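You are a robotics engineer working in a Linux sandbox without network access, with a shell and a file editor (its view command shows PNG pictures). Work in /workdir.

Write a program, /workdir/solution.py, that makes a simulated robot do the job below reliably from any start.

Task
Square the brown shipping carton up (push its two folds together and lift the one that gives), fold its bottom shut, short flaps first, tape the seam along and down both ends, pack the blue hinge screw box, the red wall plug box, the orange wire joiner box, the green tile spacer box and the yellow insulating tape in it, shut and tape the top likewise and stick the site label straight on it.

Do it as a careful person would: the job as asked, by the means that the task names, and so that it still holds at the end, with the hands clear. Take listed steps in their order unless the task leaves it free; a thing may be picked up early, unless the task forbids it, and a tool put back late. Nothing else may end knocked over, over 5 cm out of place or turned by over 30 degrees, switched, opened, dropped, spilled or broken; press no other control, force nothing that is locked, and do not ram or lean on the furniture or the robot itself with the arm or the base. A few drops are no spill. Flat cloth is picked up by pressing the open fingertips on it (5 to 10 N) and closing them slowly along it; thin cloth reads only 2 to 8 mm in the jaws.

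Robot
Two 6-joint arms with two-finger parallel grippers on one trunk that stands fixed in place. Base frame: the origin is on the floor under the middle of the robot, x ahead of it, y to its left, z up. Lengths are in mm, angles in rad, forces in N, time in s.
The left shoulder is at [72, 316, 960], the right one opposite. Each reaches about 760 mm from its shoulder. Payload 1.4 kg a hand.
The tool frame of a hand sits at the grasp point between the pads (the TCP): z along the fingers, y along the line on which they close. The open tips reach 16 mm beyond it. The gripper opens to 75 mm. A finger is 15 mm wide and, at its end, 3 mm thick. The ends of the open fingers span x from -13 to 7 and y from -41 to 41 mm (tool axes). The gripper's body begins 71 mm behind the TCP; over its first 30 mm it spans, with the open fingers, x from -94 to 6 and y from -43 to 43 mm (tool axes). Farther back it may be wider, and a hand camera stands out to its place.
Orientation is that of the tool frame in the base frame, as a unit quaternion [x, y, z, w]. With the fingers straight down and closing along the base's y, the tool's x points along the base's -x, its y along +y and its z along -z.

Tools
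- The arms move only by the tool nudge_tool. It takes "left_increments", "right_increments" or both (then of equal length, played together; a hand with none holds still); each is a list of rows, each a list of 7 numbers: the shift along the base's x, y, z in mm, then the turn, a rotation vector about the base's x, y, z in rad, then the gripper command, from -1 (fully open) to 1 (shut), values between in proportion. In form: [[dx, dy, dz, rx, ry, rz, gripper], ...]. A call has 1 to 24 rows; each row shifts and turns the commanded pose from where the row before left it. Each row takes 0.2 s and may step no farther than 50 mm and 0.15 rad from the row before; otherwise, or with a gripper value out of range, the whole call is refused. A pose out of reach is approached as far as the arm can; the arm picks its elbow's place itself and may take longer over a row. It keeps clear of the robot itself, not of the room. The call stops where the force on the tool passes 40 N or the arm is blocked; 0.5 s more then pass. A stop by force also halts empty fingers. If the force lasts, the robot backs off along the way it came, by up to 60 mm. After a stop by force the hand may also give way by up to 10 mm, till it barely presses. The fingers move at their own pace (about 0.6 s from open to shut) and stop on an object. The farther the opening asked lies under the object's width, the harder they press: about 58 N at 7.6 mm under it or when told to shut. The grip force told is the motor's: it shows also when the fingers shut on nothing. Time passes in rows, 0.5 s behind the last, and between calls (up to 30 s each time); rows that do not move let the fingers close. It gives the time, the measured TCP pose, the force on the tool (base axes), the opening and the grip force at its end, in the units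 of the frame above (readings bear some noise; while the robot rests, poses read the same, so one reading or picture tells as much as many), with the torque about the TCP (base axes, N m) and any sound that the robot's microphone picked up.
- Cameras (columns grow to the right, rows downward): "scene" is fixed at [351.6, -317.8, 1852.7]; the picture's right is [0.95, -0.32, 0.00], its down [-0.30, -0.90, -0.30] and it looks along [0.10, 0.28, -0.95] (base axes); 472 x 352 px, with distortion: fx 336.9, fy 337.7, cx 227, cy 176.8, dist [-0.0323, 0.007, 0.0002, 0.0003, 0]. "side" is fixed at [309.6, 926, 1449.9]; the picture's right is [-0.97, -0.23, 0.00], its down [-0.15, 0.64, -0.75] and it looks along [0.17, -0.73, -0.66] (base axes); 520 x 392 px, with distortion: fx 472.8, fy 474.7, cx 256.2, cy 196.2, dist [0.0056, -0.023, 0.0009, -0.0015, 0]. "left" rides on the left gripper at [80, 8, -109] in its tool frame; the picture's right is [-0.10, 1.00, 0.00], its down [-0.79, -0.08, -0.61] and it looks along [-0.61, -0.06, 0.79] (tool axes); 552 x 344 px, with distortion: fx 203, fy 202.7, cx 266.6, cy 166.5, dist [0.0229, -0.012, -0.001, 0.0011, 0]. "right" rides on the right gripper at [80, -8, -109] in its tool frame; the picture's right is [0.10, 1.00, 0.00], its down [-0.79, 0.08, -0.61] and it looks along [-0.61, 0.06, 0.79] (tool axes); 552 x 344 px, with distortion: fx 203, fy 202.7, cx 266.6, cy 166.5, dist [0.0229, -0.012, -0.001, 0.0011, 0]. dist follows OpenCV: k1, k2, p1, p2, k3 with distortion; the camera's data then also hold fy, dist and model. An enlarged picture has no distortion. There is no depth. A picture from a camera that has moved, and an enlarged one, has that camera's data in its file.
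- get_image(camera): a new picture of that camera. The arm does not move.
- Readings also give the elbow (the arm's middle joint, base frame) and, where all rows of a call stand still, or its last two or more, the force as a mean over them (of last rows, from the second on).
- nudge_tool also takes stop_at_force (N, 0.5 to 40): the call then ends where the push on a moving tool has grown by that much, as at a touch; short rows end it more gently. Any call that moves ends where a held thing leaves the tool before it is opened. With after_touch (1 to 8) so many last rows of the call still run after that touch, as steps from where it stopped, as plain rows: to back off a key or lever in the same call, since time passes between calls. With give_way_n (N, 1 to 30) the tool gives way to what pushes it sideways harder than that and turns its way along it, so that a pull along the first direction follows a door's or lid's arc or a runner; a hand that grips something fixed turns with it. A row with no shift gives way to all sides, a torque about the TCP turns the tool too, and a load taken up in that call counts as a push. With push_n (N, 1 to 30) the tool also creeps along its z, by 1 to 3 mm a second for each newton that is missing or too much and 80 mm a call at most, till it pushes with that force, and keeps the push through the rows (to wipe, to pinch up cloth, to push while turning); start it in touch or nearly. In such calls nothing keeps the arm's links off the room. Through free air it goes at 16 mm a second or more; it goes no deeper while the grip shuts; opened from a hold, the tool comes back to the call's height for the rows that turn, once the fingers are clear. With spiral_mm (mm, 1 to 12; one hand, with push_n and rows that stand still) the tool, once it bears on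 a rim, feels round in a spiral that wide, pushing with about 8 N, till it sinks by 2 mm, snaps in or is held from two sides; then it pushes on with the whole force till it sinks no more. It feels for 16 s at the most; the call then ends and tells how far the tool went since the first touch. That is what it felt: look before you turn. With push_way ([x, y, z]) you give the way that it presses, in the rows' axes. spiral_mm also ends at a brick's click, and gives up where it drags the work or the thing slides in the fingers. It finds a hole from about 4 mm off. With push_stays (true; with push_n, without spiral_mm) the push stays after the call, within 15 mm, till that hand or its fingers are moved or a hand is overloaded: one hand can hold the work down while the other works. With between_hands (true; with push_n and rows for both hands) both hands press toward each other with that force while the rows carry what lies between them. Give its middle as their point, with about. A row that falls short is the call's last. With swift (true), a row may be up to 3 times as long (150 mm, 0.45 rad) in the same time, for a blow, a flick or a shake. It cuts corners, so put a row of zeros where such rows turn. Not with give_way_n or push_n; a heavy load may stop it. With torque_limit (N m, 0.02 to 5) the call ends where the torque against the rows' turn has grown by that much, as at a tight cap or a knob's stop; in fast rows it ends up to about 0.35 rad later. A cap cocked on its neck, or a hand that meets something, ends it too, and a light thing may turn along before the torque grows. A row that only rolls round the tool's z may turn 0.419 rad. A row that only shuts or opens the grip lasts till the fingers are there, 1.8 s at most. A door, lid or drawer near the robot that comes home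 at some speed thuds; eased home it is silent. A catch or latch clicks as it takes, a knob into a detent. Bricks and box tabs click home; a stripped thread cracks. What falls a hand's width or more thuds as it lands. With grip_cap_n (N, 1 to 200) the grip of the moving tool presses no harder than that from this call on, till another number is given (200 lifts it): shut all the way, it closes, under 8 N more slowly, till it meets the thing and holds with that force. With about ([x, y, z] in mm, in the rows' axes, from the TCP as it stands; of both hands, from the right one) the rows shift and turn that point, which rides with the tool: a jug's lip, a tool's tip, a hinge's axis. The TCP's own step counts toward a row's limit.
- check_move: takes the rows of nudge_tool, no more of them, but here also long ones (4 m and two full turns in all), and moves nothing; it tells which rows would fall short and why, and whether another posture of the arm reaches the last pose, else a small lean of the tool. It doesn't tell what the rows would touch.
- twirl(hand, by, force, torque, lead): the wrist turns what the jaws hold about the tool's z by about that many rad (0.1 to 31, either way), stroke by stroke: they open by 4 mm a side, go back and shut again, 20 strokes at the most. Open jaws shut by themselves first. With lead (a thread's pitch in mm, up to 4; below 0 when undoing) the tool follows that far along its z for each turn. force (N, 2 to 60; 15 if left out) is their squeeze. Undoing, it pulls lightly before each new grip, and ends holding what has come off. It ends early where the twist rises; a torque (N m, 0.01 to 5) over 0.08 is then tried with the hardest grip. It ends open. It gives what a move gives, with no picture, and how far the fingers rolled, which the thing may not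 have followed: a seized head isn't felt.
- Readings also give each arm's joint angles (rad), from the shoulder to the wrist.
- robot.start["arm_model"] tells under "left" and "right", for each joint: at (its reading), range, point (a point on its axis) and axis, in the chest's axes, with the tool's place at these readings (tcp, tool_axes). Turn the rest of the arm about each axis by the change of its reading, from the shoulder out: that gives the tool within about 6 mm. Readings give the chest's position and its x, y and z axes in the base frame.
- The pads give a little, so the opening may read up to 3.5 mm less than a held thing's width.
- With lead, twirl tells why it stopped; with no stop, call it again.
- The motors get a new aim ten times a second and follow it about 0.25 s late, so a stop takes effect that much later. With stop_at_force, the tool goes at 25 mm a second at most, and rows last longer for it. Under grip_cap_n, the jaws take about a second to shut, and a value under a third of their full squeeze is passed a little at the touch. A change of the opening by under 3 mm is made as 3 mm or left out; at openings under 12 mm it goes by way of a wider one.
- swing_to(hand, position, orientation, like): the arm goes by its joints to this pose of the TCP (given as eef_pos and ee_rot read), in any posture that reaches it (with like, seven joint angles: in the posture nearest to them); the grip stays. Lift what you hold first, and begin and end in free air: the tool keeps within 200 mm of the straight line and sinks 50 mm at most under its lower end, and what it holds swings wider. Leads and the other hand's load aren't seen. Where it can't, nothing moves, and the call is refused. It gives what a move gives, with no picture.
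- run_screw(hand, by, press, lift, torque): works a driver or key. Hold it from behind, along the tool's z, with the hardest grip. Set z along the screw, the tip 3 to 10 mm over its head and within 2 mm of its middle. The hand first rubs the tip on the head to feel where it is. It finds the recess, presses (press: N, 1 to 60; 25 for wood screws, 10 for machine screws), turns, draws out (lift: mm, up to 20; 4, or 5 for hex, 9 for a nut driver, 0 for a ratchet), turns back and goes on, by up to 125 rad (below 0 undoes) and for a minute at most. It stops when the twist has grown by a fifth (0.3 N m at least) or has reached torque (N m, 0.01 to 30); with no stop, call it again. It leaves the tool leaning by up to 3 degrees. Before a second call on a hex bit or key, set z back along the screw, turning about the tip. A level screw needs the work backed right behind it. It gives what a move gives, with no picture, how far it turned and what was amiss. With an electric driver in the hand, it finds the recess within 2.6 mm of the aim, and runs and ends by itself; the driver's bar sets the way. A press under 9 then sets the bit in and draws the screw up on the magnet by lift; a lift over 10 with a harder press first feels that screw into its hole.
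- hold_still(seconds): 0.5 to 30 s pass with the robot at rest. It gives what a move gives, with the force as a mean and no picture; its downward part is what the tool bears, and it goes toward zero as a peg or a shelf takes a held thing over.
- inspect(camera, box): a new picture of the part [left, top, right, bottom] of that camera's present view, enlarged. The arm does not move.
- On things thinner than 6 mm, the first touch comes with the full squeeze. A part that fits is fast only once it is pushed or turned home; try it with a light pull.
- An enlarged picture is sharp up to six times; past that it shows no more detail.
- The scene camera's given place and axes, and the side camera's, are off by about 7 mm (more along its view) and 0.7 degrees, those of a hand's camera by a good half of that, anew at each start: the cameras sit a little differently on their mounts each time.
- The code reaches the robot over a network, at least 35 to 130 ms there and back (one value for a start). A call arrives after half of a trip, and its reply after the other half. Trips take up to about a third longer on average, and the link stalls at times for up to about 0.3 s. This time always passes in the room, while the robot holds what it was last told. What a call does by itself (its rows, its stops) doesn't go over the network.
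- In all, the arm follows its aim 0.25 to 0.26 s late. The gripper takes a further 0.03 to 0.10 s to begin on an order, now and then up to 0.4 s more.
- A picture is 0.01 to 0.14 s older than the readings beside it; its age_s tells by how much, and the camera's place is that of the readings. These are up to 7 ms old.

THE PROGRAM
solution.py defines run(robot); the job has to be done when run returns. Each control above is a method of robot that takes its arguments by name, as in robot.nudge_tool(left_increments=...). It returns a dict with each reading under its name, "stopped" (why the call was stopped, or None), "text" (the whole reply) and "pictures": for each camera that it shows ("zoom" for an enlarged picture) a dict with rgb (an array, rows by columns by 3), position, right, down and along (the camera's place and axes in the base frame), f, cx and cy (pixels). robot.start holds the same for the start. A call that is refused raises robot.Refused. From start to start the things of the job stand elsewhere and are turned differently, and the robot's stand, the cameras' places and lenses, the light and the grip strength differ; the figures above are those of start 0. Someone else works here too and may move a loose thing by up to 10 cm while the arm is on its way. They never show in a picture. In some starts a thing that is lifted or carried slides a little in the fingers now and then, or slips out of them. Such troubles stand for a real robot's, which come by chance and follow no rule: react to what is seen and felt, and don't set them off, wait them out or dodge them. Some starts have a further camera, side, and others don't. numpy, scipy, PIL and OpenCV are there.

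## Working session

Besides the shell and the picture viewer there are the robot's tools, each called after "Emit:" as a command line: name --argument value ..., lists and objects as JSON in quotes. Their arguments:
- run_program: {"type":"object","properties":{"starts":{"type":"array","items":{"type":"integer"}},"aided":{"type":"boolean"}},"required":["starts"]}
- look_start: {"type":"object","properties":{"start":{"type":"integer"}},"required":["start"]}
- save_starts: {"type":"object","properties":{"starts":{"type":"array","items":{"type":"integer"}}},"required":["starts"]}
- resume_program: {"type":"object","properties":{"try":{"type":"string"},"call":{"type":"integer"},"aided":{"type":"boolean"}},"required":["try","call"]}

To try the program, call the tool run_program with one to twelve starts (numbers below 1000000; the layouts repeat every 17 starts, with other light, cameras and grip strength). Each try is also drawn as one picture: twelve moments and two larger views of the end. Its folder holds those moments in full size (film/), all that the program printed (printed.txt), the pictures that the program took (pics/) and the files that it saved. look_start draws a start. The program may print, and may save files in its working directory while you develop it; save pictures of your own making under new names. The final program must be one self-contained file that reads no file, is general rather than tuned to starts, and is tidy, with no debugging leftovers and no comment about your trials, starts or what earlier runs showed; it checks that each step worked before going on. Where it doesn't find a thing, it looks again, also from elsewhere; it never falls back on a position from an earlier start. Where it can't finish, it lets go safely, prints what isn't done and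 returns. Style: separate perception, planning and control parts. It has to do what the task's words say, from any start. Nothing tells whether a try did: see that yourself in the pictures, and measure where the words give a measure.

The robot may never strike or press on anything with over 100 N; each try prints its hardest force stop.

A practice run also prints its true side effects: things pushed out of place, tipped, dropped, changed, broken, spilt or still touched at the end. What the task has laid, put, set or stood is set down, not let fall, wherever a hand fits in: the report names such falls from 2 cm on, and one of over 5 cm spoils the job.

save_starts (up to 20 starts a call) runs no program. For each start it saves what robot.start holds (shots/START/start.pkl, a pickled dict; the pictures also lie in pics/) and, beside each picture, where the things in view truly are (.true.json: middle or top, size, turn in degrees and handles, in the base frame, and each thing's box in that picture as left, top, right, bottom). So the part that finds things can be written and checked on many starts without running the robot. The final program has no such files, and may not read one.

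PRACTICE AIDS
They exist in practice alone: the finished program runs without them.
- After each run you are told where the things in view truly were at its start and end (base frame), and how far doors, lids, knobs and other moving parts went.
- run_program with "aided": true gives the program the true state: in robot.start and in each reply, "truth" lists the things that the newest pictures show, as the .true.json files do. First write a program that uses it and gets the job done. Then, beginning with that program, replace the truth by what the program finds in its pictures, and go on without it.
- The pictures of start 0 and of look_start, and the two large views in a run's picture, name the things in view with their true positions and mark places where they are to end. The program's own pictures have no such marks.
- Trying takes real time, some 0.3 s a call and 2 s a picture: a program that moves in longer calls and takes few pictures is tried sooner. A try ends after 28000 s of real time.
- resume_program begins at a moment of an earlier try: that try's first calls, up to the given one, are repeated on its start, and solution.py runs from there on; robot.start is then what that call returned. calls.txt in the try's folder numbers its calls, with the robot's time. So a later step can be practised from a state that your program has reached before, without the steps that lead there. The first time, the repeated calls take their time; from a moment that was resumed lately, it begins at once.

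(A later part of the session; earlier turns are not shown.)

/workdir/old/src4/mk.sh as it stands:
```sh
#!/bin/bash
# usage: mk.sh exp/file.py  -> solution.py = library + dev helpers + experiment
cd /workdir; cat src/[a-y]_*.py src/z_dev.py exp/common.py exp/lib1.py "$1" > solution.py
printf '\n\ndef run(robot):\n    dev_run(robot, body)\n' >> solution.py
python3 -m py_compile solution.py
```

```bash
cd /workdir && wc -l src/*.py && cat mk.sh cfg.sh && ls runs | tail -15
```

```text
   162 src/a_geom.py
   112 src/b_robot.py
   124 src/c_things.py
   133 src/d_camera.py
   126 src/e_find.py
   134 src/f_edges.py
   109 src/g_calib.py
    62 src/h_eyes.py
   140 src/j_route.py
   394 src/k_poses.py
   124 src/m_arms.py
   117 src/n_work.py
   628 src/p_steps.py
    58 src/q_run.py
   187 src/z_dev.py
  2610 total
#!/bin/bash
# mk.sh            -> final solution.py ;  mk.sh dev [extra.py] -> with the development layer
cd /workdir; cat src/[a-y]_*.py > solution.py
if [ "$1" = dev ]; then cat src/z_dev.py $2 >> solution.py; fi
python3 -m py_compile solution.py
#!/bin/bash
# cfg.sh 'python lines' [extra files]: build the dev program with these settings
cd /workdir; echo -e "$1" > exp/cfg.py; shift; for f in "$@"; do cat $f >> exp/cfg.py; done; ./mk.sh dev exp/cfg.py
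077_start5
077_start7
077_start9
078_start20
078_start22
078_start24
078_start25
078_start26
078_start27
078_start28
078_start29
078_start30
078_start31
078_start32
078_start33
```

```bash
cd /workdir && cat src/n_work.py
```

```text
# ======================================================================================
# CONTROL: what all steps share
# ======================================================================================
Step = collections.namedtuple('Step', 'name act done tries', defaults=[4])
# Each hand's side of the table, and the places on it that the hand looks at when it seeks a thing.
AREA = {'left': ((150, -120), (850, 680)), 'right': ((150, -750), (850, -150))}
GUN_AREA = ((150, -750), (850, 400))  # a gun that slips from the fingers may fall on either side of the carton
LOOKOUTS = {'left': ((330, 300), (420, 420), (440, 200), (600, 420), (600, 220)), 'right': ((350, -470), (500, -470), (450, -280), (630, -400))}


class Work:
    """The robot at its table: its arms, its eyes, and what it knows of the things."""

    def __init__(self, robot):
        self.arms, self.room = Arms(robot), Room()
        self.eyes = Eyes(robot, self.arms)
        self.guesses, self.carton_seen_at = [], None
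        self.gun_home, self.untaped, self.attempt = None, (), 0

    def space(self, hand, boxes=None):
        boxes = self.room.boxes() if boxes is None else boxes
        return Space(self.arms.model[hand], self.arms.outline(hand), boxes, self.arms.balls(OTHER[hand]))

    def travel(self, hand, goal, boxes=None):
        """Takes a hand to a pose, or its arm to joint angles, round all that is in the way."""
        start, end = self.arms.joints(hand), self.arms.model[hand].joints(goal) if isinstance(goal, Pose) else goal
        require(joint_margin(end) > -0.05, 'the %s hand does not reach there' % hand)
        if np.abs(end - start).max() > 0.03 or isinstance(goal, Pose):
            self.arms.go(hand, self.space(hand, boxes).poses(start, end), step=48, turn=8.4)

    def look(self, hand, points, normal=Z, enlarged=True):
        """Takes a hand to where it sees points on a face well, and gives a picture of them."""
        self.travel(hand, self.space(hand).viewpoint(self.eyes.lenses[hand], points + 3 * normal, normal, self.arms.moves))
        return self.eyes.picture(hand, np.vstack([points + 15, points - 15]) if enlarged else None)

    def see(self, hand, points, normal=Z):
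        """An enlarged picture of points on a face: by the scene camera if it has them in plain sight, else by the hand."""
        eye = self.eyes.scene.p
        if unit(eye - points[0]) @ normal > 0.6 and in_sight(eye, points + 3 * normal, self.room.boxes(), self.eyes.hidden()).all():
            return self.eyes.picture('scene', np.vstack([points + 15, points - 15]))
        return self.look(hand, points, normal)

    def sweep(self, hand, *known):
        """Pictures of a hand's side of the table: those known or the scene camera's, then the hand's from one place after another."""
        if not known:
            self.stand_back(PARKED)
        yield from known or [self.eyes.survey()]
        for x, y in LOOKOUTS[hand]:
            yield [self.look(hand, lattice(160, 160) + (x, y, LABEL_Z), enlarged=False)]

    def search(self, hand, finder, z, *known, area=None):
        """Where a thing is on that hand's side of the table, or None."""
        found = NOT_SEEN
        for views in self.sweep(hand, *known):
            found = best_of([found, finder(Chart(views, *(area or AREA[hand]), z))])
            if found.misfit < WELL_SEEN:
                break
        return found.pose if found.misfit < 2 * WELL_SEEN else None

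    def stand_back(self, posture=READY):
        """Takes the hands out of the work, the higher one first; the hand with the tape gun has its own place."""
        for hand in sorted(HANDS, key=lambda hand: -self.arms.read(hand).p[2]):
            self.travel(hand, self.arms.model[hand].joints(GUN_REST) if hand == 'right' and self.arms.load[hand] else posture)

    def expect(self, *cartons):
        """Notes the states that the carton may be in next; the first is the one aimed at."""
        self.guesses = list(dict.fromkeys((*cartons, self.room.carton)))

    def suppose(self, carton):
        """Plans from now on round the carton in that state."""
        self.room.carton = carton

    def carton(self, stand_back=True):
        """The carton as it is now; looked at anew if the arms have moved since."""
        if self.carton_seen_at != self.arms.moves:
            if stand_back:
                self.stand_back()
            self.room.carton = self.eyes.carton(self.guesses or [self.room.carton])
            self.guesses, self.carton_seen_at = [], self.arms.moves
        return self.room.carton

    def recover(self):
        """Forgets what has slipped from the fingers, lets go of what is not carried, and stands back."""
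        arms = self.arms
        arms.wait(0.5)
        arms.load = {hand: load if arms.width(hand) > 10 else None for hand, load in arms.load.items()}
        arms.move({hand: arms.read(hand) for hand in HANDS}, loose=True)
        arms.grip({hand: min(75, arms.width(hand) + 15) for hand in HANDS if not arms.load[hand] and arms.width(hand) > 1})
        for hand in sorted(HANDS, key=lambda hand: -arms.read(hand).p[2]):
            if self.space(hand).clearance(arms.joints(hand)) < 12:
                arms.go(hand, self.space(hand).way_out(arms.read(hand)), step=15, loose=True)
        self.stand_back()

    def carry_out(self, step):
        """Does a step unless it is done, checks it, and tries again where it did not work."""
        complaint = None
        for attempt in range(step.tries + 1):
            try:
                if complaint:
                    self.recover()
                if step.done(self):
                    return
                if attempt < step.tries:
                    complaint, self.attempt = None, attempt
                    step.act(self)
            except Trouble as trouble:
                complaint = str(trouble)
        raise Trouble(complaint or '%s did not work' % step.name)

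    def try_out(self, step):
        """For a step that the job can go on without for now."""
        try:
            self.carry_out(step)
        except Trouble:
            self.recover()
```

```bash
cd /workdir && cat src/m_arms.py src/j_route.py src/b_robot.py
```

```text
# ======================================================================================
# CONTROL: moving the arms
# ======================================================================================
# What a hand carries: the thing's pose, balls round it and its centre of mass, all in the tool frame, and its weight.
Load = collections.namedtuple('Load', 'pose balls centre weight goods', defaults=[None])
ROWS_PER_CALL = 24


class Arms:
    """Turns paths of true tool poses into calls of nudge_tool, and the robot's readings into true poses."""

    def __init__(self, robot):
        self.robot, self.reply, self.moves = robot, robot.start, 0
        self.model = {hand: Arm(hand) for hand in HANDS}
        self.load = dict.fromkeys(HANDS)
        self.sent = {hand: self.reported(hand) for hand in HANDS}  # the aim that the robot has
        self.goal = {hand: self.read(hand) for hand in HANDS}      # the true pose that this aim is meant to give
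        self.opening = {hand: self.width(hand) for hand in HANDS}

    def reported(self, hand):
        return Pose(self.reply[hand + '_eef_pos'], Rotation.from_quat(self.reply[hand + '_ee_rot']).as_matrix())

    def joints(self, hand):
        return np.delete(np.array(self.reply[hand + '_joint angles'], float), 2)

    def read(self, hand):
        return self.model[hand].tool(self.joints(hand))

    def tip(self, hand):
        return self.read(hand) * TIP

    def width(self, hand):
        return self.reply[hand + '_grip_width']

    def outline(self, hand):
        fingers = hand_balls(round(self.width(hand)))
        return np.vstack([fingers, self.load[hand].balls]) if self.load[hand] else fingers

    def balls(self, hand):
        return self.model[hand].balls(self.joints(hand), self.outline(hand))

    def aim_for(self, hand, pose):
        load = self.load[hand]
        return self.model[hand].command(pose.pushing(load.weight * Z, pose * load.centre) if load else pose)

    def increments(self, aims):
        """The arguments of nudge_tool that lead through one aim per row."""
        def row(hand, a, b):
            grip = max(-1, 1 - 2 * self.opening[hand] / 75)
            return [round(float(v), 5) for v in (*(b.p - a.p), *log_rot(b.R @ a.R.T), grip)]

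        return {hand + '_increments': [row(hand, a, b) for a, b in zip([self.sent[hand]] + path, path)] for hand, path in aims.items()}

    def within_reach(self, aims):
        """The rows up to the first that the robot would not let an arm reach."""
        short = re.findall(r'fall short: row (\d+)', self.robot.check_move(**self.increments(aims))['text'])
        count = min(map(int, short), default=ROWS_PER_CALL + 1) - 1
        return {hand: path[:count] or [self.sent[hand]] for hand, path in aims.items()}, bool(short)

    def play(self, aims, loose=False, **options):
        """Sends one aim per row for each hand. With `loose`, the fingers may lose touch with what is between them."""
        part, cut_short = self.within_reach({hand: path[:ROWS_PER_CALL] for hand, path in aims.items()})
        if cut_short and max(norm(part[hand][-1].p - aims[hand][-1].p) for hand in aims) > 25:
            self.goal.update({hand: self.read(hand) for hand in aims})
            raise Trouble('a move is out of reach')
        self.reply = self.robot.nudge_tool(**self.increments(part), **options)
        self.moves += 1
        stopped, row = self.reply['stopped'], re.search(r'in row (\d+)', self.reply['text'])
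        self.sent.update({hand: self.reported(hand) for hand in HANDS} if stopped else {hand: part[hand][-1] for hand in aims})
        if stopped and loose and row and 'left the tool' in stopped:
            self.play(self.in_rows({hand: path[int(row.group(1)):] or path[-1:] for hand, path in aims.items()}, 30, 7), loose, **options)
        elif stopped:
            self.goal.update({hand: self.read(hand) for hand in aims})
            raise Trouble('the move was stopped: ' + stopped)
        elif not cut_short and max(map(len, aims.values())) > ROWS_PER_CALL:
            self.play({hand: path[ROWS_PER_CALL:] for hand, path in aims.items()}, loose, **options)

    def in_rows(self, aims, step, turn):
        """Straight lines through the aims, cut into rows; the hands reach their aims together."""
        rows, at = {hand: [] for hand in aims}, {hand: self.sent[hand] for hand in aims}
        for leg in range(max(len(path) for path in aims.values())):
            to = {hand: path[min(leg, len(path) - 1)] for hand, path in aims.items()}
            n = max(1, math.ceil(max(max(norm(to[h].p - at[h].p) / step, at[h].angle_to(to[h]) / turn) for h in aims)))
            for hand in aims:
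                rows[hand] += [at[hand].blend(to[hand], (i + 1) / n) for i in range(n)]
            at = to
        return rows

    def move(self, goals, step=30.0, turn=7.0, **options):
        """Takes each hand in `goals` to its pose, or through its list of poses, by `step` mm and `turn` degrees a row."""
        goals = {hand: path if isinstance(path, list) else [path] for hand, path in goals.items()}
        self.goal.update({hand: path[-1] for hand, path in goals.items()})
        aims = {hand: [self.aim_for(hand, pose) for pose in path] for hand, path in goals.items()}
        self.play(self.in_rows(aims, step, turn), **options)

    def go(self, hand, goal, **options):
        self.move({hand: goal}, **options)

    def shift(self, hand, by, **options):
        self.go(hand, self.goal[hand].moved(by), **options)

    def settle(self, hand, pose, within=1.0):
        """Takes up what the joints' friction leaves between the hand and a pose in free air that it has been sent to."""
        for _ in range(3):
            miss = pose.p - self.read(hand).p
            if norm(miss) > within:
                require(norm(self.goal[hand].p + miss - pose.p) < 20, 'something is in the way of the %s hand' % hand)
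                self.shift(hand, miss)

    def go_on(self, hand, path, **options):
        """Goes on through the poses, aiming off by as much as the hand has trailed its goal so far."""
        miss = self.goal[hand].p - self.read(hand).p
        self.go(hand, [pose.moved(np.clip(miss, -7, 7)) for pose in path], **options)

    def wait(self, seconds):
        self.reply = self.robot.hold_still(seconds=seconds)

    def grip(self, openings, cap=None, rows=1):
        """Opens or shuts the fingers to these openings in mm; `cap` limits their squeeze from now on."""
        if cap or any(self.opening[hand] != opening for hand, opening in openings.items()):
            self.opening.update(openings)
            self.play({hand: [self.sent[hand]] * rows for hand in openings}, loose=True, **({'grip_cap_n': cap} if cap else {}))


# ======================================================================================
# PLANNING: clearance and free routes
# ======================================================================================
LEVER = vec(520, 520, 420, 280, 200, 90)  # mm that the hand moves, at most, for 1 rad of each joint
ROUTE_LOW, ROUTE_HIGH = vec(-1.4, -1, 0.45, -1.44, 0.3, -1.96), vec(1.4, 1.5, 2.7, 1.44, 2.84, 1.96)


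class Obstacles:
    """Many boxes, measured against in one go."""

    def __init__(self, boxes):
        self.R = np.array([box.pose.R for box in boxes])
        self.p = np.array([box.pose.p for box in boxes])[:, None]
        self.half = np.array([box.half for box in boxes])[:, None]

    def clearance(self, balls):
        d = np.abs((balls[:, :3] - self.p) @ self.R) - self.half
        return float((np.sqrt((np.maximum(d, 0) ** 2).sum(-1)) + np.minimum(d.max(-1), 0) - balls[:, 3]).min())


def gap_between(a, b):
    return float((cdist(a[:, :3], b[:, :3]) - a[:, 3:] - b[:, 3]).min())


class Space:
    """What one arm, with the given outline of its hand, has to keep clear of."""

    def __init__(self, arm, outline, boxes, other_arm=None):
        self.arm, self.outline, self.boxes, self.other_arm = arm, outline, boxes, other_arm
        self.obstacles = Obstacles(list(boxes) + TRUNK + [TABLE])

    def clearance(self, q):
        balls = self.arm.balls(q, self.outline)
        room = self.obstacles.clearance(balls)
        return room if self.other_arm is None else min(room, gap_between(balls, self.other_arm))

    def ease(self, pose, enough):
        """The clearance at a tool pose, up to `enough`, less a penalty where a joint is near its end."""
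        q = self.arm.joints(pose)
        strain = max(0.0, 0.1 - joint_margin(q))
        return -100 * strain - 50 if strain > 0.1 else min(self.clearance(q), enough) - 100 * strain

    def route(self, start, goal, wanted=25.0):
        """Joint waypoints from start to goal; near a tight end the route only has to gain room."""
        ends = [(q, self.clearance(q)) for q in (start, goal)]
        rng = np.random.default_rng(1)

        def length(a, b):
            return norm((a - b) * LEVER)

        def reach(a, b):
            """The share of the straight way from a to b that is free."""
            t, last, whole = 0.0, 0.0, max(length(a, b), 1e-6)
            while last < 1:
                q = a + t * (b - a)
                spare = self.clearance(q) - min([wanted] + [c - 2 + 0.05 * length(q, end) for end, c in ends])
                if spare < 0:
                    break
                t, last = min(1.0, t + max(8.0, 0.6 * spare) / whole), t
            return last

        def grow(tree, target):
            """Extends the tree's nearest branch toward the target; True when it gets there."""
            branch = tree[int(np.argmin(np.linalg.norm((np.array([b[-1] for b in tree]) - target) * LEVER, axis=1)))]
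            share = reach(branch[-1], target)
            if share > 0:
                tree.append(branch + [branch[-1] + (share if share == 1 else 0.8 * share) * (target - branch[-1])])
            return share == 1

        def shortened(path):
            for _ in range(60):
                i, j = sorted(rng.integers(0, len(path) - 1, 2))
                whole = rng.random() < 0.5
                a, b = (path[i], path[j + 1]) if whole else (path[k] + rng.random() * (path[k + 1] - path[k]) for k in (i, j))
                if i < j and reach(a, b) == 1:
                    path = path[:i + 1] + ([] if whole else [a, b]) + path[j + 1:]
            return path

        if reach(start, goal) == 1:
            return [goal]
        trees = [[[start]], [[goal]]]
        low, high = np.min([ROUTE_LOW, start, goal], 0), np.max([ROUTE_HIGH, start, goal], 0)
        above = [self.arm.joints(self.arm.tool(q).moved(up * Z).backed(back))
                 for up, back in ((70, 0), (50, 60), (150, 0), (130, 80)) for q in (start, goal)]
        for turn in range(1200):
            own, other = trees[turn % 2], trees[1 - turn % 2]
            centre = own[rng.integers(len(own))][-1] if rng.random() < 0.6 else start + rng.random() * (goal - start)
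            target = above[turn] if turn < len(above) else centre + rng.normal(size=6) * rng.uniform(20, 130) / LEVER.clip(250)
            grow(own, np.clip(target, low, high))
            if grow(other, own[-1][-1]):
                return shortened(trees[0][-1] + trees[1][-1][-2::-1])[1:]
        require(wanted > 10, 'no free way for the %s arm' % self.arm.hand)
        return self.route(start, goal, wanted - 8)

    def poses(self, start, goal):
        """The route as tool poses, about a row apart."""
        poses = []
        for q in self.route(start, goal):
            a, b = self.arm.tool(start), self.arm.tool(q)
            n = math.ceil(max(norm(a.p - b.p) / 36, a.angle_to(b) / 7, np.abs(q - start).max() / 0.14, 1))
            poses += [self.arm.tool(start + (q - start) * (i + 1) / n) for i in range(n)]
            start = q
        return poses

    def way_out(self, pose):
        """Where a short, straight move from a tight place leads that gains room the soonest."""
        ways = [unit(way) for way in itertools.product((-1, 0, 1), (-1, 0, 1), (0, 0.4, 1)) if any(way)] + [-pose.R[:, 2]]
        way = max(ways, key=lambda way: sum(self.ease(pose.moved(far * way), 20) / far for far in range(5, 55, 5)))
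        return pose.moved(50 * way)

    def way_up(self, pose, rise):
        """Tool poses that lead up out of a narrow place, each as free as a small sidestep can make it."""
        rng, path = np.random.default_rng(2), [pose]
        while path[-1].p[2] < pose.p[2] + rise:
            above = path[-1].moved(12 * Z)
            steps = np.vstack([np.zeros(6), rng.normal(size=(50, 6)) * (2.5, 2.5, 0, 0.025, 0.025, 0.01)])
            trials = [(above.turned(exp_rot(step[3:]), above.p).moved(step[:3]), norm(step / (1, 1, 1, 0.01, 0.01, 0.01))) for step in steps]
            path.append(max(trials, key=lambda trial: self.ease(trial[0], 14) - 0.15 * trial[1])[0])
        return path

    def viewpoint(self, lens, points, normal, seed):
        """A tool pose from which the hand's camera has the most of the points on a face in plain sight, squarely and near."""
        rng, centre, found = np.random.default_rng(seed), points.mean(0), []
        for _ in range(4000):
            axes, way = heading(rng.uniform(15, 110), rng.uniform(-90, 90)), unit(normal + 0.5 * Z + 0.5 * rng.normal(size=3))
            distance = rng.uniform(220, 480)
            pose = Pose(centre + distance * way - axes @ self.arm.mount.p, axes)
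            view = lens.seen_from(pose * self.arm.mount)
            if view.inside(view.project(points), 15).all() and self.arm.margin([pose]) > 0.15:
                found.append((np.dot(way, normal) / math.sqrt(distance), len(found), pose))
        best, most = None, 0.4
        for _, _, pose in sorted(found, reverse=True):
            if most < 1 and self.clearance(self.arm.joints(pose)) > 30:
                hidden = np.vstack([placed(self.outline[self.outline[:, 2] > -100], pose), self.other_arm])
                share = in_sight(pose * self.arm.mount.p, points, self.boxes, hidden).mean()
                best, most = (pose, share) if share > most else (best, most)
        require(best, 'the %s hand has no place to look from' % self.arm.hand)
        return best


# ======================================================================================
# MODELS: the robot (each arm has six joints: yaw, three pitches, wrist swing, roll)
# ======================================================================================
HANDS = ('left', 'right')
SIDE = {'left': 1.0, 'right': -1.0}
OTHER = {'left': 'right', 'right': 'left'}
UPPER_ARM, FOREARM, FOREARM_BEND = 264.0, math.hypot(245, 60), math.atan2(60, 245)
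WRIST_LINK, TCP_FROM_WRIST = 74.0, vec(44.0, 0, 166.3)
JOINT_LOW = vec(-2.57, -1.52, FOREARM_BEND + 0.12, -1.52, 0.1, -2.045)
JOINT_HIGH = vec(3.0, 2.04, 3.04, 1.52, 3.04, 2.045)
JOINT_STIFFNESS = vec(80, 80, 80, 10, 10, 10)  # N m / rad
TIP = vec(-2, 0, 16)                           # middle of the shut fingertips, in the tool frame
MOUNT = {'left': Pose((80.1, 7.9, -109.1), exp_rot((-0.4967, -0.5475, 1.6014))),
         'right': Pose((80.1, -7.9, -109.1), exp_rot((-0.5334, -0.484, 1.4153)))}
TRUNK = [Box(Pose((60, 0, 870)), (160, 800, 100)), Box(Pose((40, 0, 1100)), (100, 100, 500))]


def arm_base(hand):
    return vec(60, 300 * SIDE[hand], 960)


def ideal_arm(hand, q):
    """A point on each joint's axis, each axis, and the tool pose, as the robot reckons them at joints q."""
    s = SIDE[hand]
    base = exp_rot(-s * q[0] * Z)
    upper, fore, link = (base @ exp_rot(pitch * Y) for pitch in np.cumsum(q[1:4]) - (0, math.pi / 2, math.pi / 2))
    shoulder = arm_base(hand) + 20 * base[:, 0]
    elbow = shoulder + UPPER_ARM * upper[:, 2]
    pitch = elbow + fore @ vec(245, 0, 60)
    wrist = pitch + WRIST_LINK * link[:, 0]
    R = link @ exp_rot(s * (q[4] - math.pi / 2) * Z) @ exp_rot(-s * q[5] * X) @ np.column_stack([-Z, Y, X])
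    axes = np.array([-s * Z, base[:, 1], base[:, 1], base[:, 1], s * link[:, 2], -s * R[:, 2]])
    return np.array([arm_base(hand), shoulder, elbow, pitch, wrist, wrist]), axes, Pose(wrist + R @ TCP_FROM_WRIST, R)


def ideal_joints(hand, pose):
    """The inverse of ideal_arm; toward a pose that is too far, the arm is stretched straight."""
    s = SIDE[hand]
    wrist = pose.p - pose.R @ TCP_FROM_WRIST - arm_base(hand)
    yaw = math.atan2(wrist[1], wrist[0])
    R = exp_rot(-yaw * Z) @ pose.R
    pitch, swing, roll = math.atan2(-R[2, 2], R[0, 2]), math.asin(np.clip(R[1, 2], -1, 1)), math.atan2(R[1, 0], R[1, 1])
    out, up = math.hypot(*wrist[:2]) - 20 - WRIST_LINK * math.cos(pitch), wrist[2] + WRIST_LINK * math.sin(pitch)
    bend = math.acos(np.clip((out ** 2 + up ** 2 - UPPER_ARM ** 2 - FOREARM ** 2) / (2 * UPPER_ARM * FOREARM), -1, 1))
    shoulder = math.atan2(out, up) - math.atan2(FOREARM * math.sin(bend), UPPER_ARM + FOREARM * math.cos(bend))
    elbow = bend + FOREARM_BEND
    return vec(-s * yaw, shoulder, elbow, wrap(pitch - shoulder - elbow + math.pi / 2, 2 * math.pi), math.pi / 2 + s * swing, -s * roll)


def joint_margin(q):
    return float(min(np.min(q - JOINT_LOW), np.min(JOINT_HIGH - q)))


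@functools.lru_cache(maxsize=None)
def hand_balls(width):
    """Balls that outline the hand in its tool frame, at an opening in whole mm."""
    parts = []
    for s in (-1, 1):
        inner, outer = s * (width / 2 + 1.5), s * (width / 2 + 25)
        for tip, root in (((4, inner, 14), (4, inner, -68)), ((4, inner, 14), (4, outer, -60)),
                          ((-9, inner, 14), (-25, inner, -22)), ((-25, inner, -22), (-88, inner, -66)),
                          ((-9, inner, 14), (-40, outer, -62)), ((4, outer, -62), (-88, outer, -66))):
            parts.append(beads(tip, root, 1.5, 9))
        parts += [beads((-4, s * 33, -84), (-84, s * 33, -84), 12, 16)]
    parts += [beads((x, -17, -84), (x, 17, -84), 12, 17) for x in (-4, -84)]
    parts += [beads((-44, 0, -110), (-44, 0, -166), 33, 20), beads((0, 0, -135), (80, 0, -130), 8, 12),
              beads((88, -8, -124), (88, 8, -124), 20, 16)]
    return np.vstack(parts)


class Arm:
    """An arm as it truly is: sagging, with joint zeros that are off (rad), on a stand that is off, with its camera."""

    def __init__(self, hand, zeros=0.0, stand_shift=0.0, stand_turn=0.0, mount=None):
        self.hand, self.zeros, self.mount = hand, zeros, mount or MOUNT[hand]
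        turn = exp_rot(vec(-2 * SIDE[hand], -23, -4 * SIDE[hand]) / 1000 + stand_turn)
        self.stand = Pose().turned(turn, arm_base(hand)).moved(vec(5, 0, -2) + stand_shift)

    def unread(self, q):
        """By how much the joints stand beyond their readings."""
        wrist = 1.9 * math.sin(q[1] + q[2] + q[3])
        elbow = wrist + 5.2 * math.sin(q[1] + q[2] - FOREARM_BEND)
        shoulder = elbow + 8 * math.sin(q[1])
        return self.zeros + vec(0, 0.8 * shoulder, 1.1 * elbow, 2.5 * wrist, 0, 0) / 1000

    def tool(self, q):
        return self.stand * ideal_arm(self.hand, q + self.unread(q))[2]

    def joints(self, pose):
        q = ideal_joints(self.hand, self.stand.inv() * pose)
        return q - self.unread(q)

    def margin(self, poses):
        return min(joint_margin(self.joints(pose)) for pose in poses)

    def balls(self, q, outline):
        """Balls round the arm's links and round the hand, whose outline is given in the tool frame."""
        (_, shoulder, elbow, pitch, wrist, _), axes, tool = ideal_arm(self.hand, q + self.unread(q))
        motor = wrist + 55 * SIDE[self.hand] * axes[4]
        bracket = elbow + 60 * exp_rot(-(math.pi / 2 - FOREARM_BEND) * axes[2]) @ unit(pitch - elbow)
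        links = ((0.7 * shoulder + 0.3 * elbow, elbow, 46, 45), (elbow, bracket, 56, 30), (bracket, pitch, 56, 40), (elbow, pitch, 50, 60),
                 (pitch, motor, 40, 35), (wrist, motor, 36, 30))
        return placed(np.vstack([placed(outline, tool)] + [beads(*link) for link in links]), self.stand)

    def command(self, pose):
        """The aim to give the robot so that the soft arm rests at the pose while it exerts the pose's loads."""
        q = self.joints(pose)
        points, axes, _ = ideal_arm(self.hand, q)
        torque = sum(np.cross(axes, point - points) @ force / 1000 for force, point in pose.loads)
        return ideal_arm(self.hand, np.clip(q + torque / JOINT_STIFFNESS, JOINT_LOW, JOINT_HIGH))[2]
```

```bash
cd /workdir && sed -n 1,330p src/p_steps.py
```

```text
# ======================================================================================
# CONTROL: finding the things
# ======================================================================================
UNKNOWN_ROOM = [Box(Pose((500, 0, 780)), (700, 1400, 90)), Box(Pose((810, 0, 900)), (400, 1400, 400))]


def find_flat_carton(views):
    carton, score = fit_carton(views, guess_flat_carton(Chart(views, (170, -450), (750, 400), TABLE_Z + 13)), spread=10)
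    require(score > 0.6, 'the flat carton is not to be found')
    return carton


def look_round(w):
    """Surveys the table from above, then from both hands, and calibrates the arms and cameras on what they share."""
    arms, eyes, room = w.arms, w.eyes, w.room
    arms.grip(dict.fromkeys(HANDS, 75))
    for hand in HANDS:
        w.travel(hand, PARKED, UNKNOWN_ROOM)
    survey = eyes.survey()
    marks, pictures, mounts, shots = Marks(survey, find_flat_carton(survey)), {}, {}, {}
    for hand in HANDS:
        pictures[hand] = []
        for q in CALIBRATION_JOINTS:
            w.travel(hand, vec(*q), UNKNOWN_ROOM)
            pictures[hand].append((eyes.picture(hand), arms.joints(hand)))
        w.travel(hand, PARKED, UNKNOWN_ROOM)
        mounts[hand] = find_mount(hand, [view for view, _ in pictures[hand]])
        shots[hand] = [shot for shot in itertools.starmap(marks.shot, pictures[hand]) if shot]
        require(shots[hand], 'the %s hand camera shows nothing to calibrate on' % hand)
    eyes.scene, arms.model, _ = calibrate(eyes.scene, mounts, shots)
    survey = [view.seen_from(eyes.scene) for view in survey]
    known = {hand: [survey] + [[view.seen_from(arms.model[hand].tool(q) * arms.model[hand].mount)] for view, q in pictures[hand]]
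             for hand in HANDS}
    room.carton, w.carton_seen_at = find_flat_carton(survey), arms.moves
    room.board = find_board(Chart(survey, (400, -600), (1100, 500), TABLE_Z, step=2.5)).pose
    room.gun = w.search('right', find_gun, TABLE_Z, *known['right'])
    room.feeder = w.search('right', find_label, LABEL_Z, *known['right'])
    for goods in GOODS:
        pose = w.search('left', functools.partial(find_goods, goods=goods), TABLE_Z, *known['left'])
        room.goods.update({goods: pose} if pose else {})


def things_found(w):
    return w.room.carton and w.room.gun and w.room.feeder


# ======================================================================================
# CONTROL: squaring the carton up and turning it
# ======================================================================================
def slide_flat_carton(w):
    arms, carton = w.arms, w.carton()
    target = flat_site(w.room, w.arms.model)
    arms.grip(dict.fromkeys(HANDS, 0))
    for hand in HANDS:
        w.travel(hand, on_flat_carton(carton, hand, 25))
    w.expect(target)
    arms.move({hand: on_flat_carton(carton, hand, 0, -7 * Z).touch_first() for hand in HANDS}, step=10)
    drag = {hand: target.ground.R.T @ unit(on_flat_carton(target, hand, 0).p - on_flat_carton(carton, hand, 0).p) for hand in HANDS}
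    arms.move({hand: on_flat_carton(target, hand, 0, 3.5 * drag[hand] - 7 * Z) for hand in HANDS}, step=10)
    arms.move({hand: [on_flat_carton(target, hand, 0, -3 * Z), on_flat_carton(target, hand, 30)] for hand in HANDS}, step=12)
    w.suppose(target)


def flat_carton_placed(w):
    return w.carton().shear != FLAT or flat_site(w.room, w.arms.model) == w.room.carton


def pin_lower_layer(w, carton):
    """Slips the left fingertips in between the two layers of flaps and presses the lower one on the table."""
    arms, ground = w.arms, carton.ground.inv()
    for rise in (5.0, 6.5, 3.8, 8.0):
        arms.go('left', [wedge(carton, -148, 12), wedge(carton, -148, 0, -2.5 * Z)], step=5)
        table = (ground * arms.tip('left'))[2]
        entry = wedge(carton, -148, table + rise)
        arms.go('left', entry)
        arms.settle('left', entry, 0.7)
        arms.shift('left', 26 * carton.ground.R[:, 0], step=4)
        x = (ground * arms.tip('left'))[0]
        arms.go('left', wedge(carton, x, table + CARD, vec(1, 0, -8)), step=5)
        x, _, z = ground * arms.tip('left')
        if x > -131 and 0 < z - table < 7:
            return
        arms.go('left', [wedge(carton, x, z + 1), wedge(carton, -150, z + 1)], step=10)
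    raise Trouble('the fingertips do not get in between the layers of the flat carton')


def square_up(w):
    """Holds the lower layer, pushes the right fold toward the left one and lifts it, well past square, so that it stays."""
    arms, carton = w.arms, w.carton()
    start = carton.shear - FLAT
    arms.grip(dict.fromkeys(HANDS, 0))
    w.expect(*(carton.but(shear=shear) for shear in (0, -25, -50)))
    if start < 10:
        w.travel('right', at_right_fold(carton, -220, 35))
        w.travel('left', wedge(carton, -150, 25))
        arms.go('right', at_right_fold(carton, -220, 13, -6 * Z), step=6)
        pin_lower_layer(w, carton)
        arms.go('right', [at_right_fold(carton, y, z) for y, z in ((-220, 40), (-301, 40), (-301, 10))])
        arms.go('right', [at_right_fold(carton, -300, 0, -Z), at_right_fold(carton, -290, 1, 3 * Y)], step=5)
    else:
        w.travel('left', wedge(carton, -118, 22))
        arms.go('left', wedge(carton, -118, CARD, vec(1, 0, -8)), step=6)
        w.travel('right', raising_wall(carton, start).moved(-25 * Y))
    angles = [angle for angle in (8, 15, 25, 40, 55, 70, 90, 105, 120, 130, 140) if angle > start]
    arms.go('right', [raising_wall(carton, angle, vec(0, 2, 1) if angle < 100 else Y) for angle in angles], step=12)
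    arms.wait(4)
    arms.go('right', [raising_wall(carton, angle) for angle in (125, 110, 90, 75)], step=15)
    arms.move({'right': raising_wall(carton, 75).moved(vec(0, -40, 30)), 'left': [wedge(carton, -122, 14), wedge(carton, -150, 45)]})
    w.suppose(carton.but(shear=0))


def squared(w):
    return not w.carton().lying or abs(w.carton().shear) < 15


def stand_up(w):
    """Lifts the lying carton by its topmost flap, so that it comes to stand with its open end up."""
    arms, carton = w.arms, w.carton()
    K, standing = carton.pose, carton.but(x=SITE[0], y=SITE[1], yaw=0, lying=False)
    arms.grip({'left': 44})
    w.travel('left', before_top_flap(K))
    w.expect(standing)
    arms.go('left', astride_top_flap(K), step=15)
    arms.grip({'left': 18}, cap=25)
    arms.opening['left'] = 0
    arms.go('left', [on_top_flap(K, 25)] * 4, step=5)
    require(1 < arms.width('left') < 12, 'the topmost flap is not between the fingers')
    arms.go('left', tipping_up(carton), step=14, turn=4.5)
    w.suppose(standing)
    arms.grip({'left': 30})
    arms.go('left', arms.goal['left'].backed(60).turned(rot(Y, -8), arms.goal['left'].p))


def standing(w):
    return not w.carton().lying


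def carry_by_short_flaps(w, carton, target):
    arms, away = w.arms, vec(-15, 0, 48)
    arms.grip(dict.fromkeys(HANDS, 40))
    for hand in HANDS:
        w.travel(hand, on_standing_flap(carton, hand).moved(away))
    arms.move({hand: on_standing_flap(carton, hand) for hand in HANDS}, step=15)
    arms.grip(dict.fromkeys(HANDS, 0), cap=25, rows=4)
    require(min(map(arms.width, HANDS)) > 0.8, 'a short flap is not between the fingers')
    arms.move({hand: [on_standing_flap(at, hand).moved(up * Z) for at, up in ((carton, 8), (target, 8), (target, 0))] for hand in HANDS},
              step=8, turn=3.5)
    arms.grip(dict.fromkeys(HANDS, 30))
    arms.move({hand: on_standing_flap(target, hand).moved(away) for hand in HANDS})


def take_by_end_walls(w, K, x, z, press):
    w.arms.grip(dict.fromkeys(HANDS, 0))
    for hand in HANDS:
        w.travel(hand, on_end_wall(K, hand, x, z, gap=30))
    w.arms.move({hand: [on_end_wall(K, hand, x, z, gap=3), on_end_wall(K, hand, x, z, press=press)] for hand in HANDS}, step=11)


def pliable(carton):
    """Whether the carton is an open tube, which can still be set square."""
    return carton.lower == UP and max(carton.upper) < 15


def put_on_site(w, site=SITE):
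    """Moves the standing carton to where both hands reach all of it, and sets it square."""
    carton = w.carton()
    target = carton.but(x=site[0], y=site[1], yaw=0, shear=0 if pliable(carton) else carton.shear)
    w.expect(target)
    if pliable(carton):
        carry_by_short_flaps(w, carton, target)
    else:
        K, z = target.pose, 38 if carton.lower == FOLDED else 15
        take_by_end_walls(w, carton.pose, 0, z, 6)
        w.arms.move({hand: [on_end_wall(K, hand, 0, z, press=6), on_end_wall(K, hand, 0, z, gap=30)] for hand in HANDS}, step=8)
    w.suppose(target)


def on_site(w):
    carton = w.carton()
    far, askew = (15, 4) if max(carton.upper) < 15 else (25, 6)
    return norm(SITE - carton[:2]) < far and abs(carton.yaw) < askew and (abs(carton.shear) < 3 or not pliable(carton))


PLACING = Step('setting the carton in place', put_on_site, on_site)


def swing_over(w):
    """Lifts the carton by two points near one side, so that it swings over, and lays it down with its open end near."""
    carton = w.carton()
    K, x, z = carton.pose, -58, -11
    lying = Carton(min(485, w.room.board.p[0] - 120) if w.room.board else 485, SITE[1], 0, True, -carton.shear, UP, FOLDED)
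    take_by_end_walls(w, K, x, z, 5)
    w.expect(lying)
    start, end = K * vec(x, 0, z), vec(lying.x + z, lying.y, TABLE_Z + FLANK - x)
    top = TABLE_Z + math.hypot(FLANK - x, carton.depth + z) + 12
    way = (((start[0] + 10, start[1], (start[2] + top) / 2, carton.yaw), 0.6), ((start[0] + 40, start[1], top, carton.yaw), 0.6),
           ((end[0] - 25, end[1], top, 0), 0.6), ((*end, 0), -0.5))
    for place, lift in way:
        w.arms.move({hand: on_end_wall(level_pose(*place), hand, 0, 0, press=5, lift=lift) for hand in HANDS}, step=10)
    w.arms.move({hand: on_end_wall(level_pose(*end, 0), hand, 0, 0, gap=35) for hand in HANDS}, step=12)
    w.suppose(lying)


def swung_over(w):
    return w.carton().lower == FOLDED


# ======================================================================================
# CONTROL: folding the flaps
# ======================================================================================
SHORT_FLAP_REST, LONG_FLAP_REST = 58, 52  # where the flaps spring back to


def fold_short_flap(w, hand):
    """Folds a short flap past level, so that it springs back only part of the way."""
    arms, carton, other = w.arms, w.carton(), OTHER[hand]
    K, flap = carton.pose, END_FLAP[hand]
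    start = max(0, carton.upper[flap])
    arms.grip(dict.fromkeys(HANDS, 0))
    w.travel(hand, on_short_flap(K, hand, start, 25))
    w.travel(other, stopping(K, other, 25))
    w.expect(carton.with_flaps({flap: SHORT_FLAP_REST}), carton.with_flaps({flap: 30}))
    way = [folding_short_flap(K, hand, angle) for angle in (start, 6, 13, 25, 35, 45, 58, 70, 85, 100, 112) if angle >= start]
    arms.move({h: [poses[h] for poses in way] for h in HANDS}, step=10)
    arms.move({hand: [on_short_flap(K, hand, angle, gap) for angle, gap in ((100, 8), (85, 8), (70, 10), (55, 25))],
               other: stopping(K, other, 25)}, step=20)
    w.suppose(w.guesses[0])


def short_flap_folded(w, hand):
    return w.carton().upper[END_FLAP[hand]] > 48


def fold_long_flaps(w):
    """The right hand keeps the short flaps down while the left one folds the far flap on to them; then the near flap."""
    arms, carton = w.arms, w.carton()
    K, shut = carton.pose, carton.but(upper=(LONG_FLAP_REST, LONG_FLAP_REST, 84, 84))
    start = max(0, carton.upper[FAR])
    if start < 40:
        arms.grip({'left': 34, 'right': 0})
        w.travel('right', bridging(K, 55))
        w.travel('left', on_far_flap_end(K, start).moved(50 * K.R[:, 1]))
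        w.expect(shut, shut.with_flaps({NEAR: 0}), shut.with_flaps({NEAR: 0, FAR: 25}))
        arms.move({'right': bridging(K, 2, 6), 'left': on_far_flap_end(K, start)}, step=14)
        arms.grip({'left': 0}, cap=25, rows=5)
        require(arms.width('left') > 0.8, 'the far flap is not between the fingers')
        arms.go('left', [on_far_flap_end(K, angle, True) for angle in (3, 10, 18, 26, 34, 38) if angle > start], step=12, turn=4.5)
        arms.go('right', [bridging(K, 50).moved(-10 * Y), bridging(K, 60).moved(-110 * Y)])
        arms.go('left', [on_far_flap_end(K, angle, True) for angle in (48, 58, 66)], step=12, turn=4.5)
        w.suppose(shut.with_flaps({NEAR: carton.upper[NEAR], FAR: 66}))
        w.travel('right', on_far_flap(K, 66, 25))
        arms.go('right', on_far_flap(K, 66, press=6), step=8)
        arms.opening['left'] = 16
        arms.go('left', [on_far_flap_end(K, 66)] * 3, loose=True)
        arms.go('left', on_far_flap_end(K, 66).backed(65), step=15, loose=True)
    else:
        arms.grip({'right': 0})
        w.travel('right', on_far_flap(K, start, 25))
        w.expect(shut)
        arms.go('right', on_far_flap(K, start, press=3), step=8)
    arms.go('right', [on_far_flap(K, 78, press=6), on_far_flap(K, 90, press=14)], step=10)
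    w.suppose(shut.with_flaps({NEAR: carton.upper[NEAR], FAR: 90}))
    start = max(0, carton.upper[NEAR])
    arms.grip({'left': 0})
    w.travel('left', on_near_flap(K, start, 22))
    arms.go('left', on_near_flap(K, start), step=8)
    arms.go('left', [on_near_flap(K, angle, press=5 + angle / 20) for angle in np.linspace(start, 90, 13)[1:]], step=15)
    arms.move({'left': [on_near_flap(K, 90), on_near_flap(K, 70, 8), on_near_flap(K, 50, 25)],
               'right': [on_far_flap(K, 90), on_far_flap(K, 70, 8), on_far_flap(K, 50, 25)]}, step=15)
    w.suppose(shut)


def long_flaps_folded(w):
    return min(w.carton().upper[:2]) > 40


# ======================================================================================
# CONTROL: taping
# ======================================================================================
HOISTING_SQUEEZE, LOWERING_SQUEEZE = 9, 12  # light enough for the handle to pivot between the fingers


def note_gun_held(w, held):
    w.arms.load['right'], w.room.gun = Load(held, placed(GUN_BALLS, held), held * GUN_MASS_CENTRE, GUN_WEIGHT), None
    return held


def measure_gun(w):
    """Shows the gun to the scene camera, to see whether it has slid in the hand."""
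    for turn in (0, 20):
        w.travel('right', GUN_SHOWN.turned(rot(X, -turn), GUN_SHOWN.p))
        held = w.eyes.held_gun()
        if held:
            return note_gun_held(w, held)
    return w.arms.load['right'].pose


def sight_gun(w):
    """Looks at the gun from near by till it is where it was expected; from over its handle if it lies as it should."""
    w.arms.grip({'right': 75})
    for _ in range(4):
        aimed = w.room.gun = w.room.gun or w.search('right', find_gun, TABLE_Z, area=GUN_AREA)
        require(aimed, 'the tape gun is not to be found')
        hover = gun_grip(aimed).moved(120 * Z)
        if roll_of(aimed) == 0 and abs(aimed.yaw) < 30 and w.space('right').ease(hover, 20) > 15:
            w.travel('right', hover)
        else:
            hull = aimed * GUN_HULL
            w.look('right', hull[::7] * (1, 1, 0) + (hull[:, 2].max() + 10) * Z, enlarged=False)
        found = find_gun(w.eyes.chart('right', aimed * vec(60, 0, 0), 260))
        w.room.gun = found.pose if found.misfit < 2 * WELL_SEEN else None
        if w.room.gun and norm(w.room.gun.p - aimed.p) < 20 and w.room.gun.angle_to(aimed) < 10:
            return w.room.gun
    raise Trouble('the tape gun is not to be made out from the hand')


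def grip_handle(w, grip, opening, force):
    arms, way = w.arms, grip.R[:, 2]
    arms.grip({'right': opening})
    arms.go('right', grip.backed(38), step=20)
    arms.settle('right', grip.backed(38))
    arms.shift('right', 38 * way, step=10)
    require((grip.p - arms.read('right').p) @ way < 10, "the fingers do not get down round the tape gun's handle")
    arms.settle('right', grip, 2.0)
    arms.grip({'right': 0}, cap=force, rows=4)
    require(16 < arms.width('right') < 29, "the tape gun's handle is not between the fingers")
```

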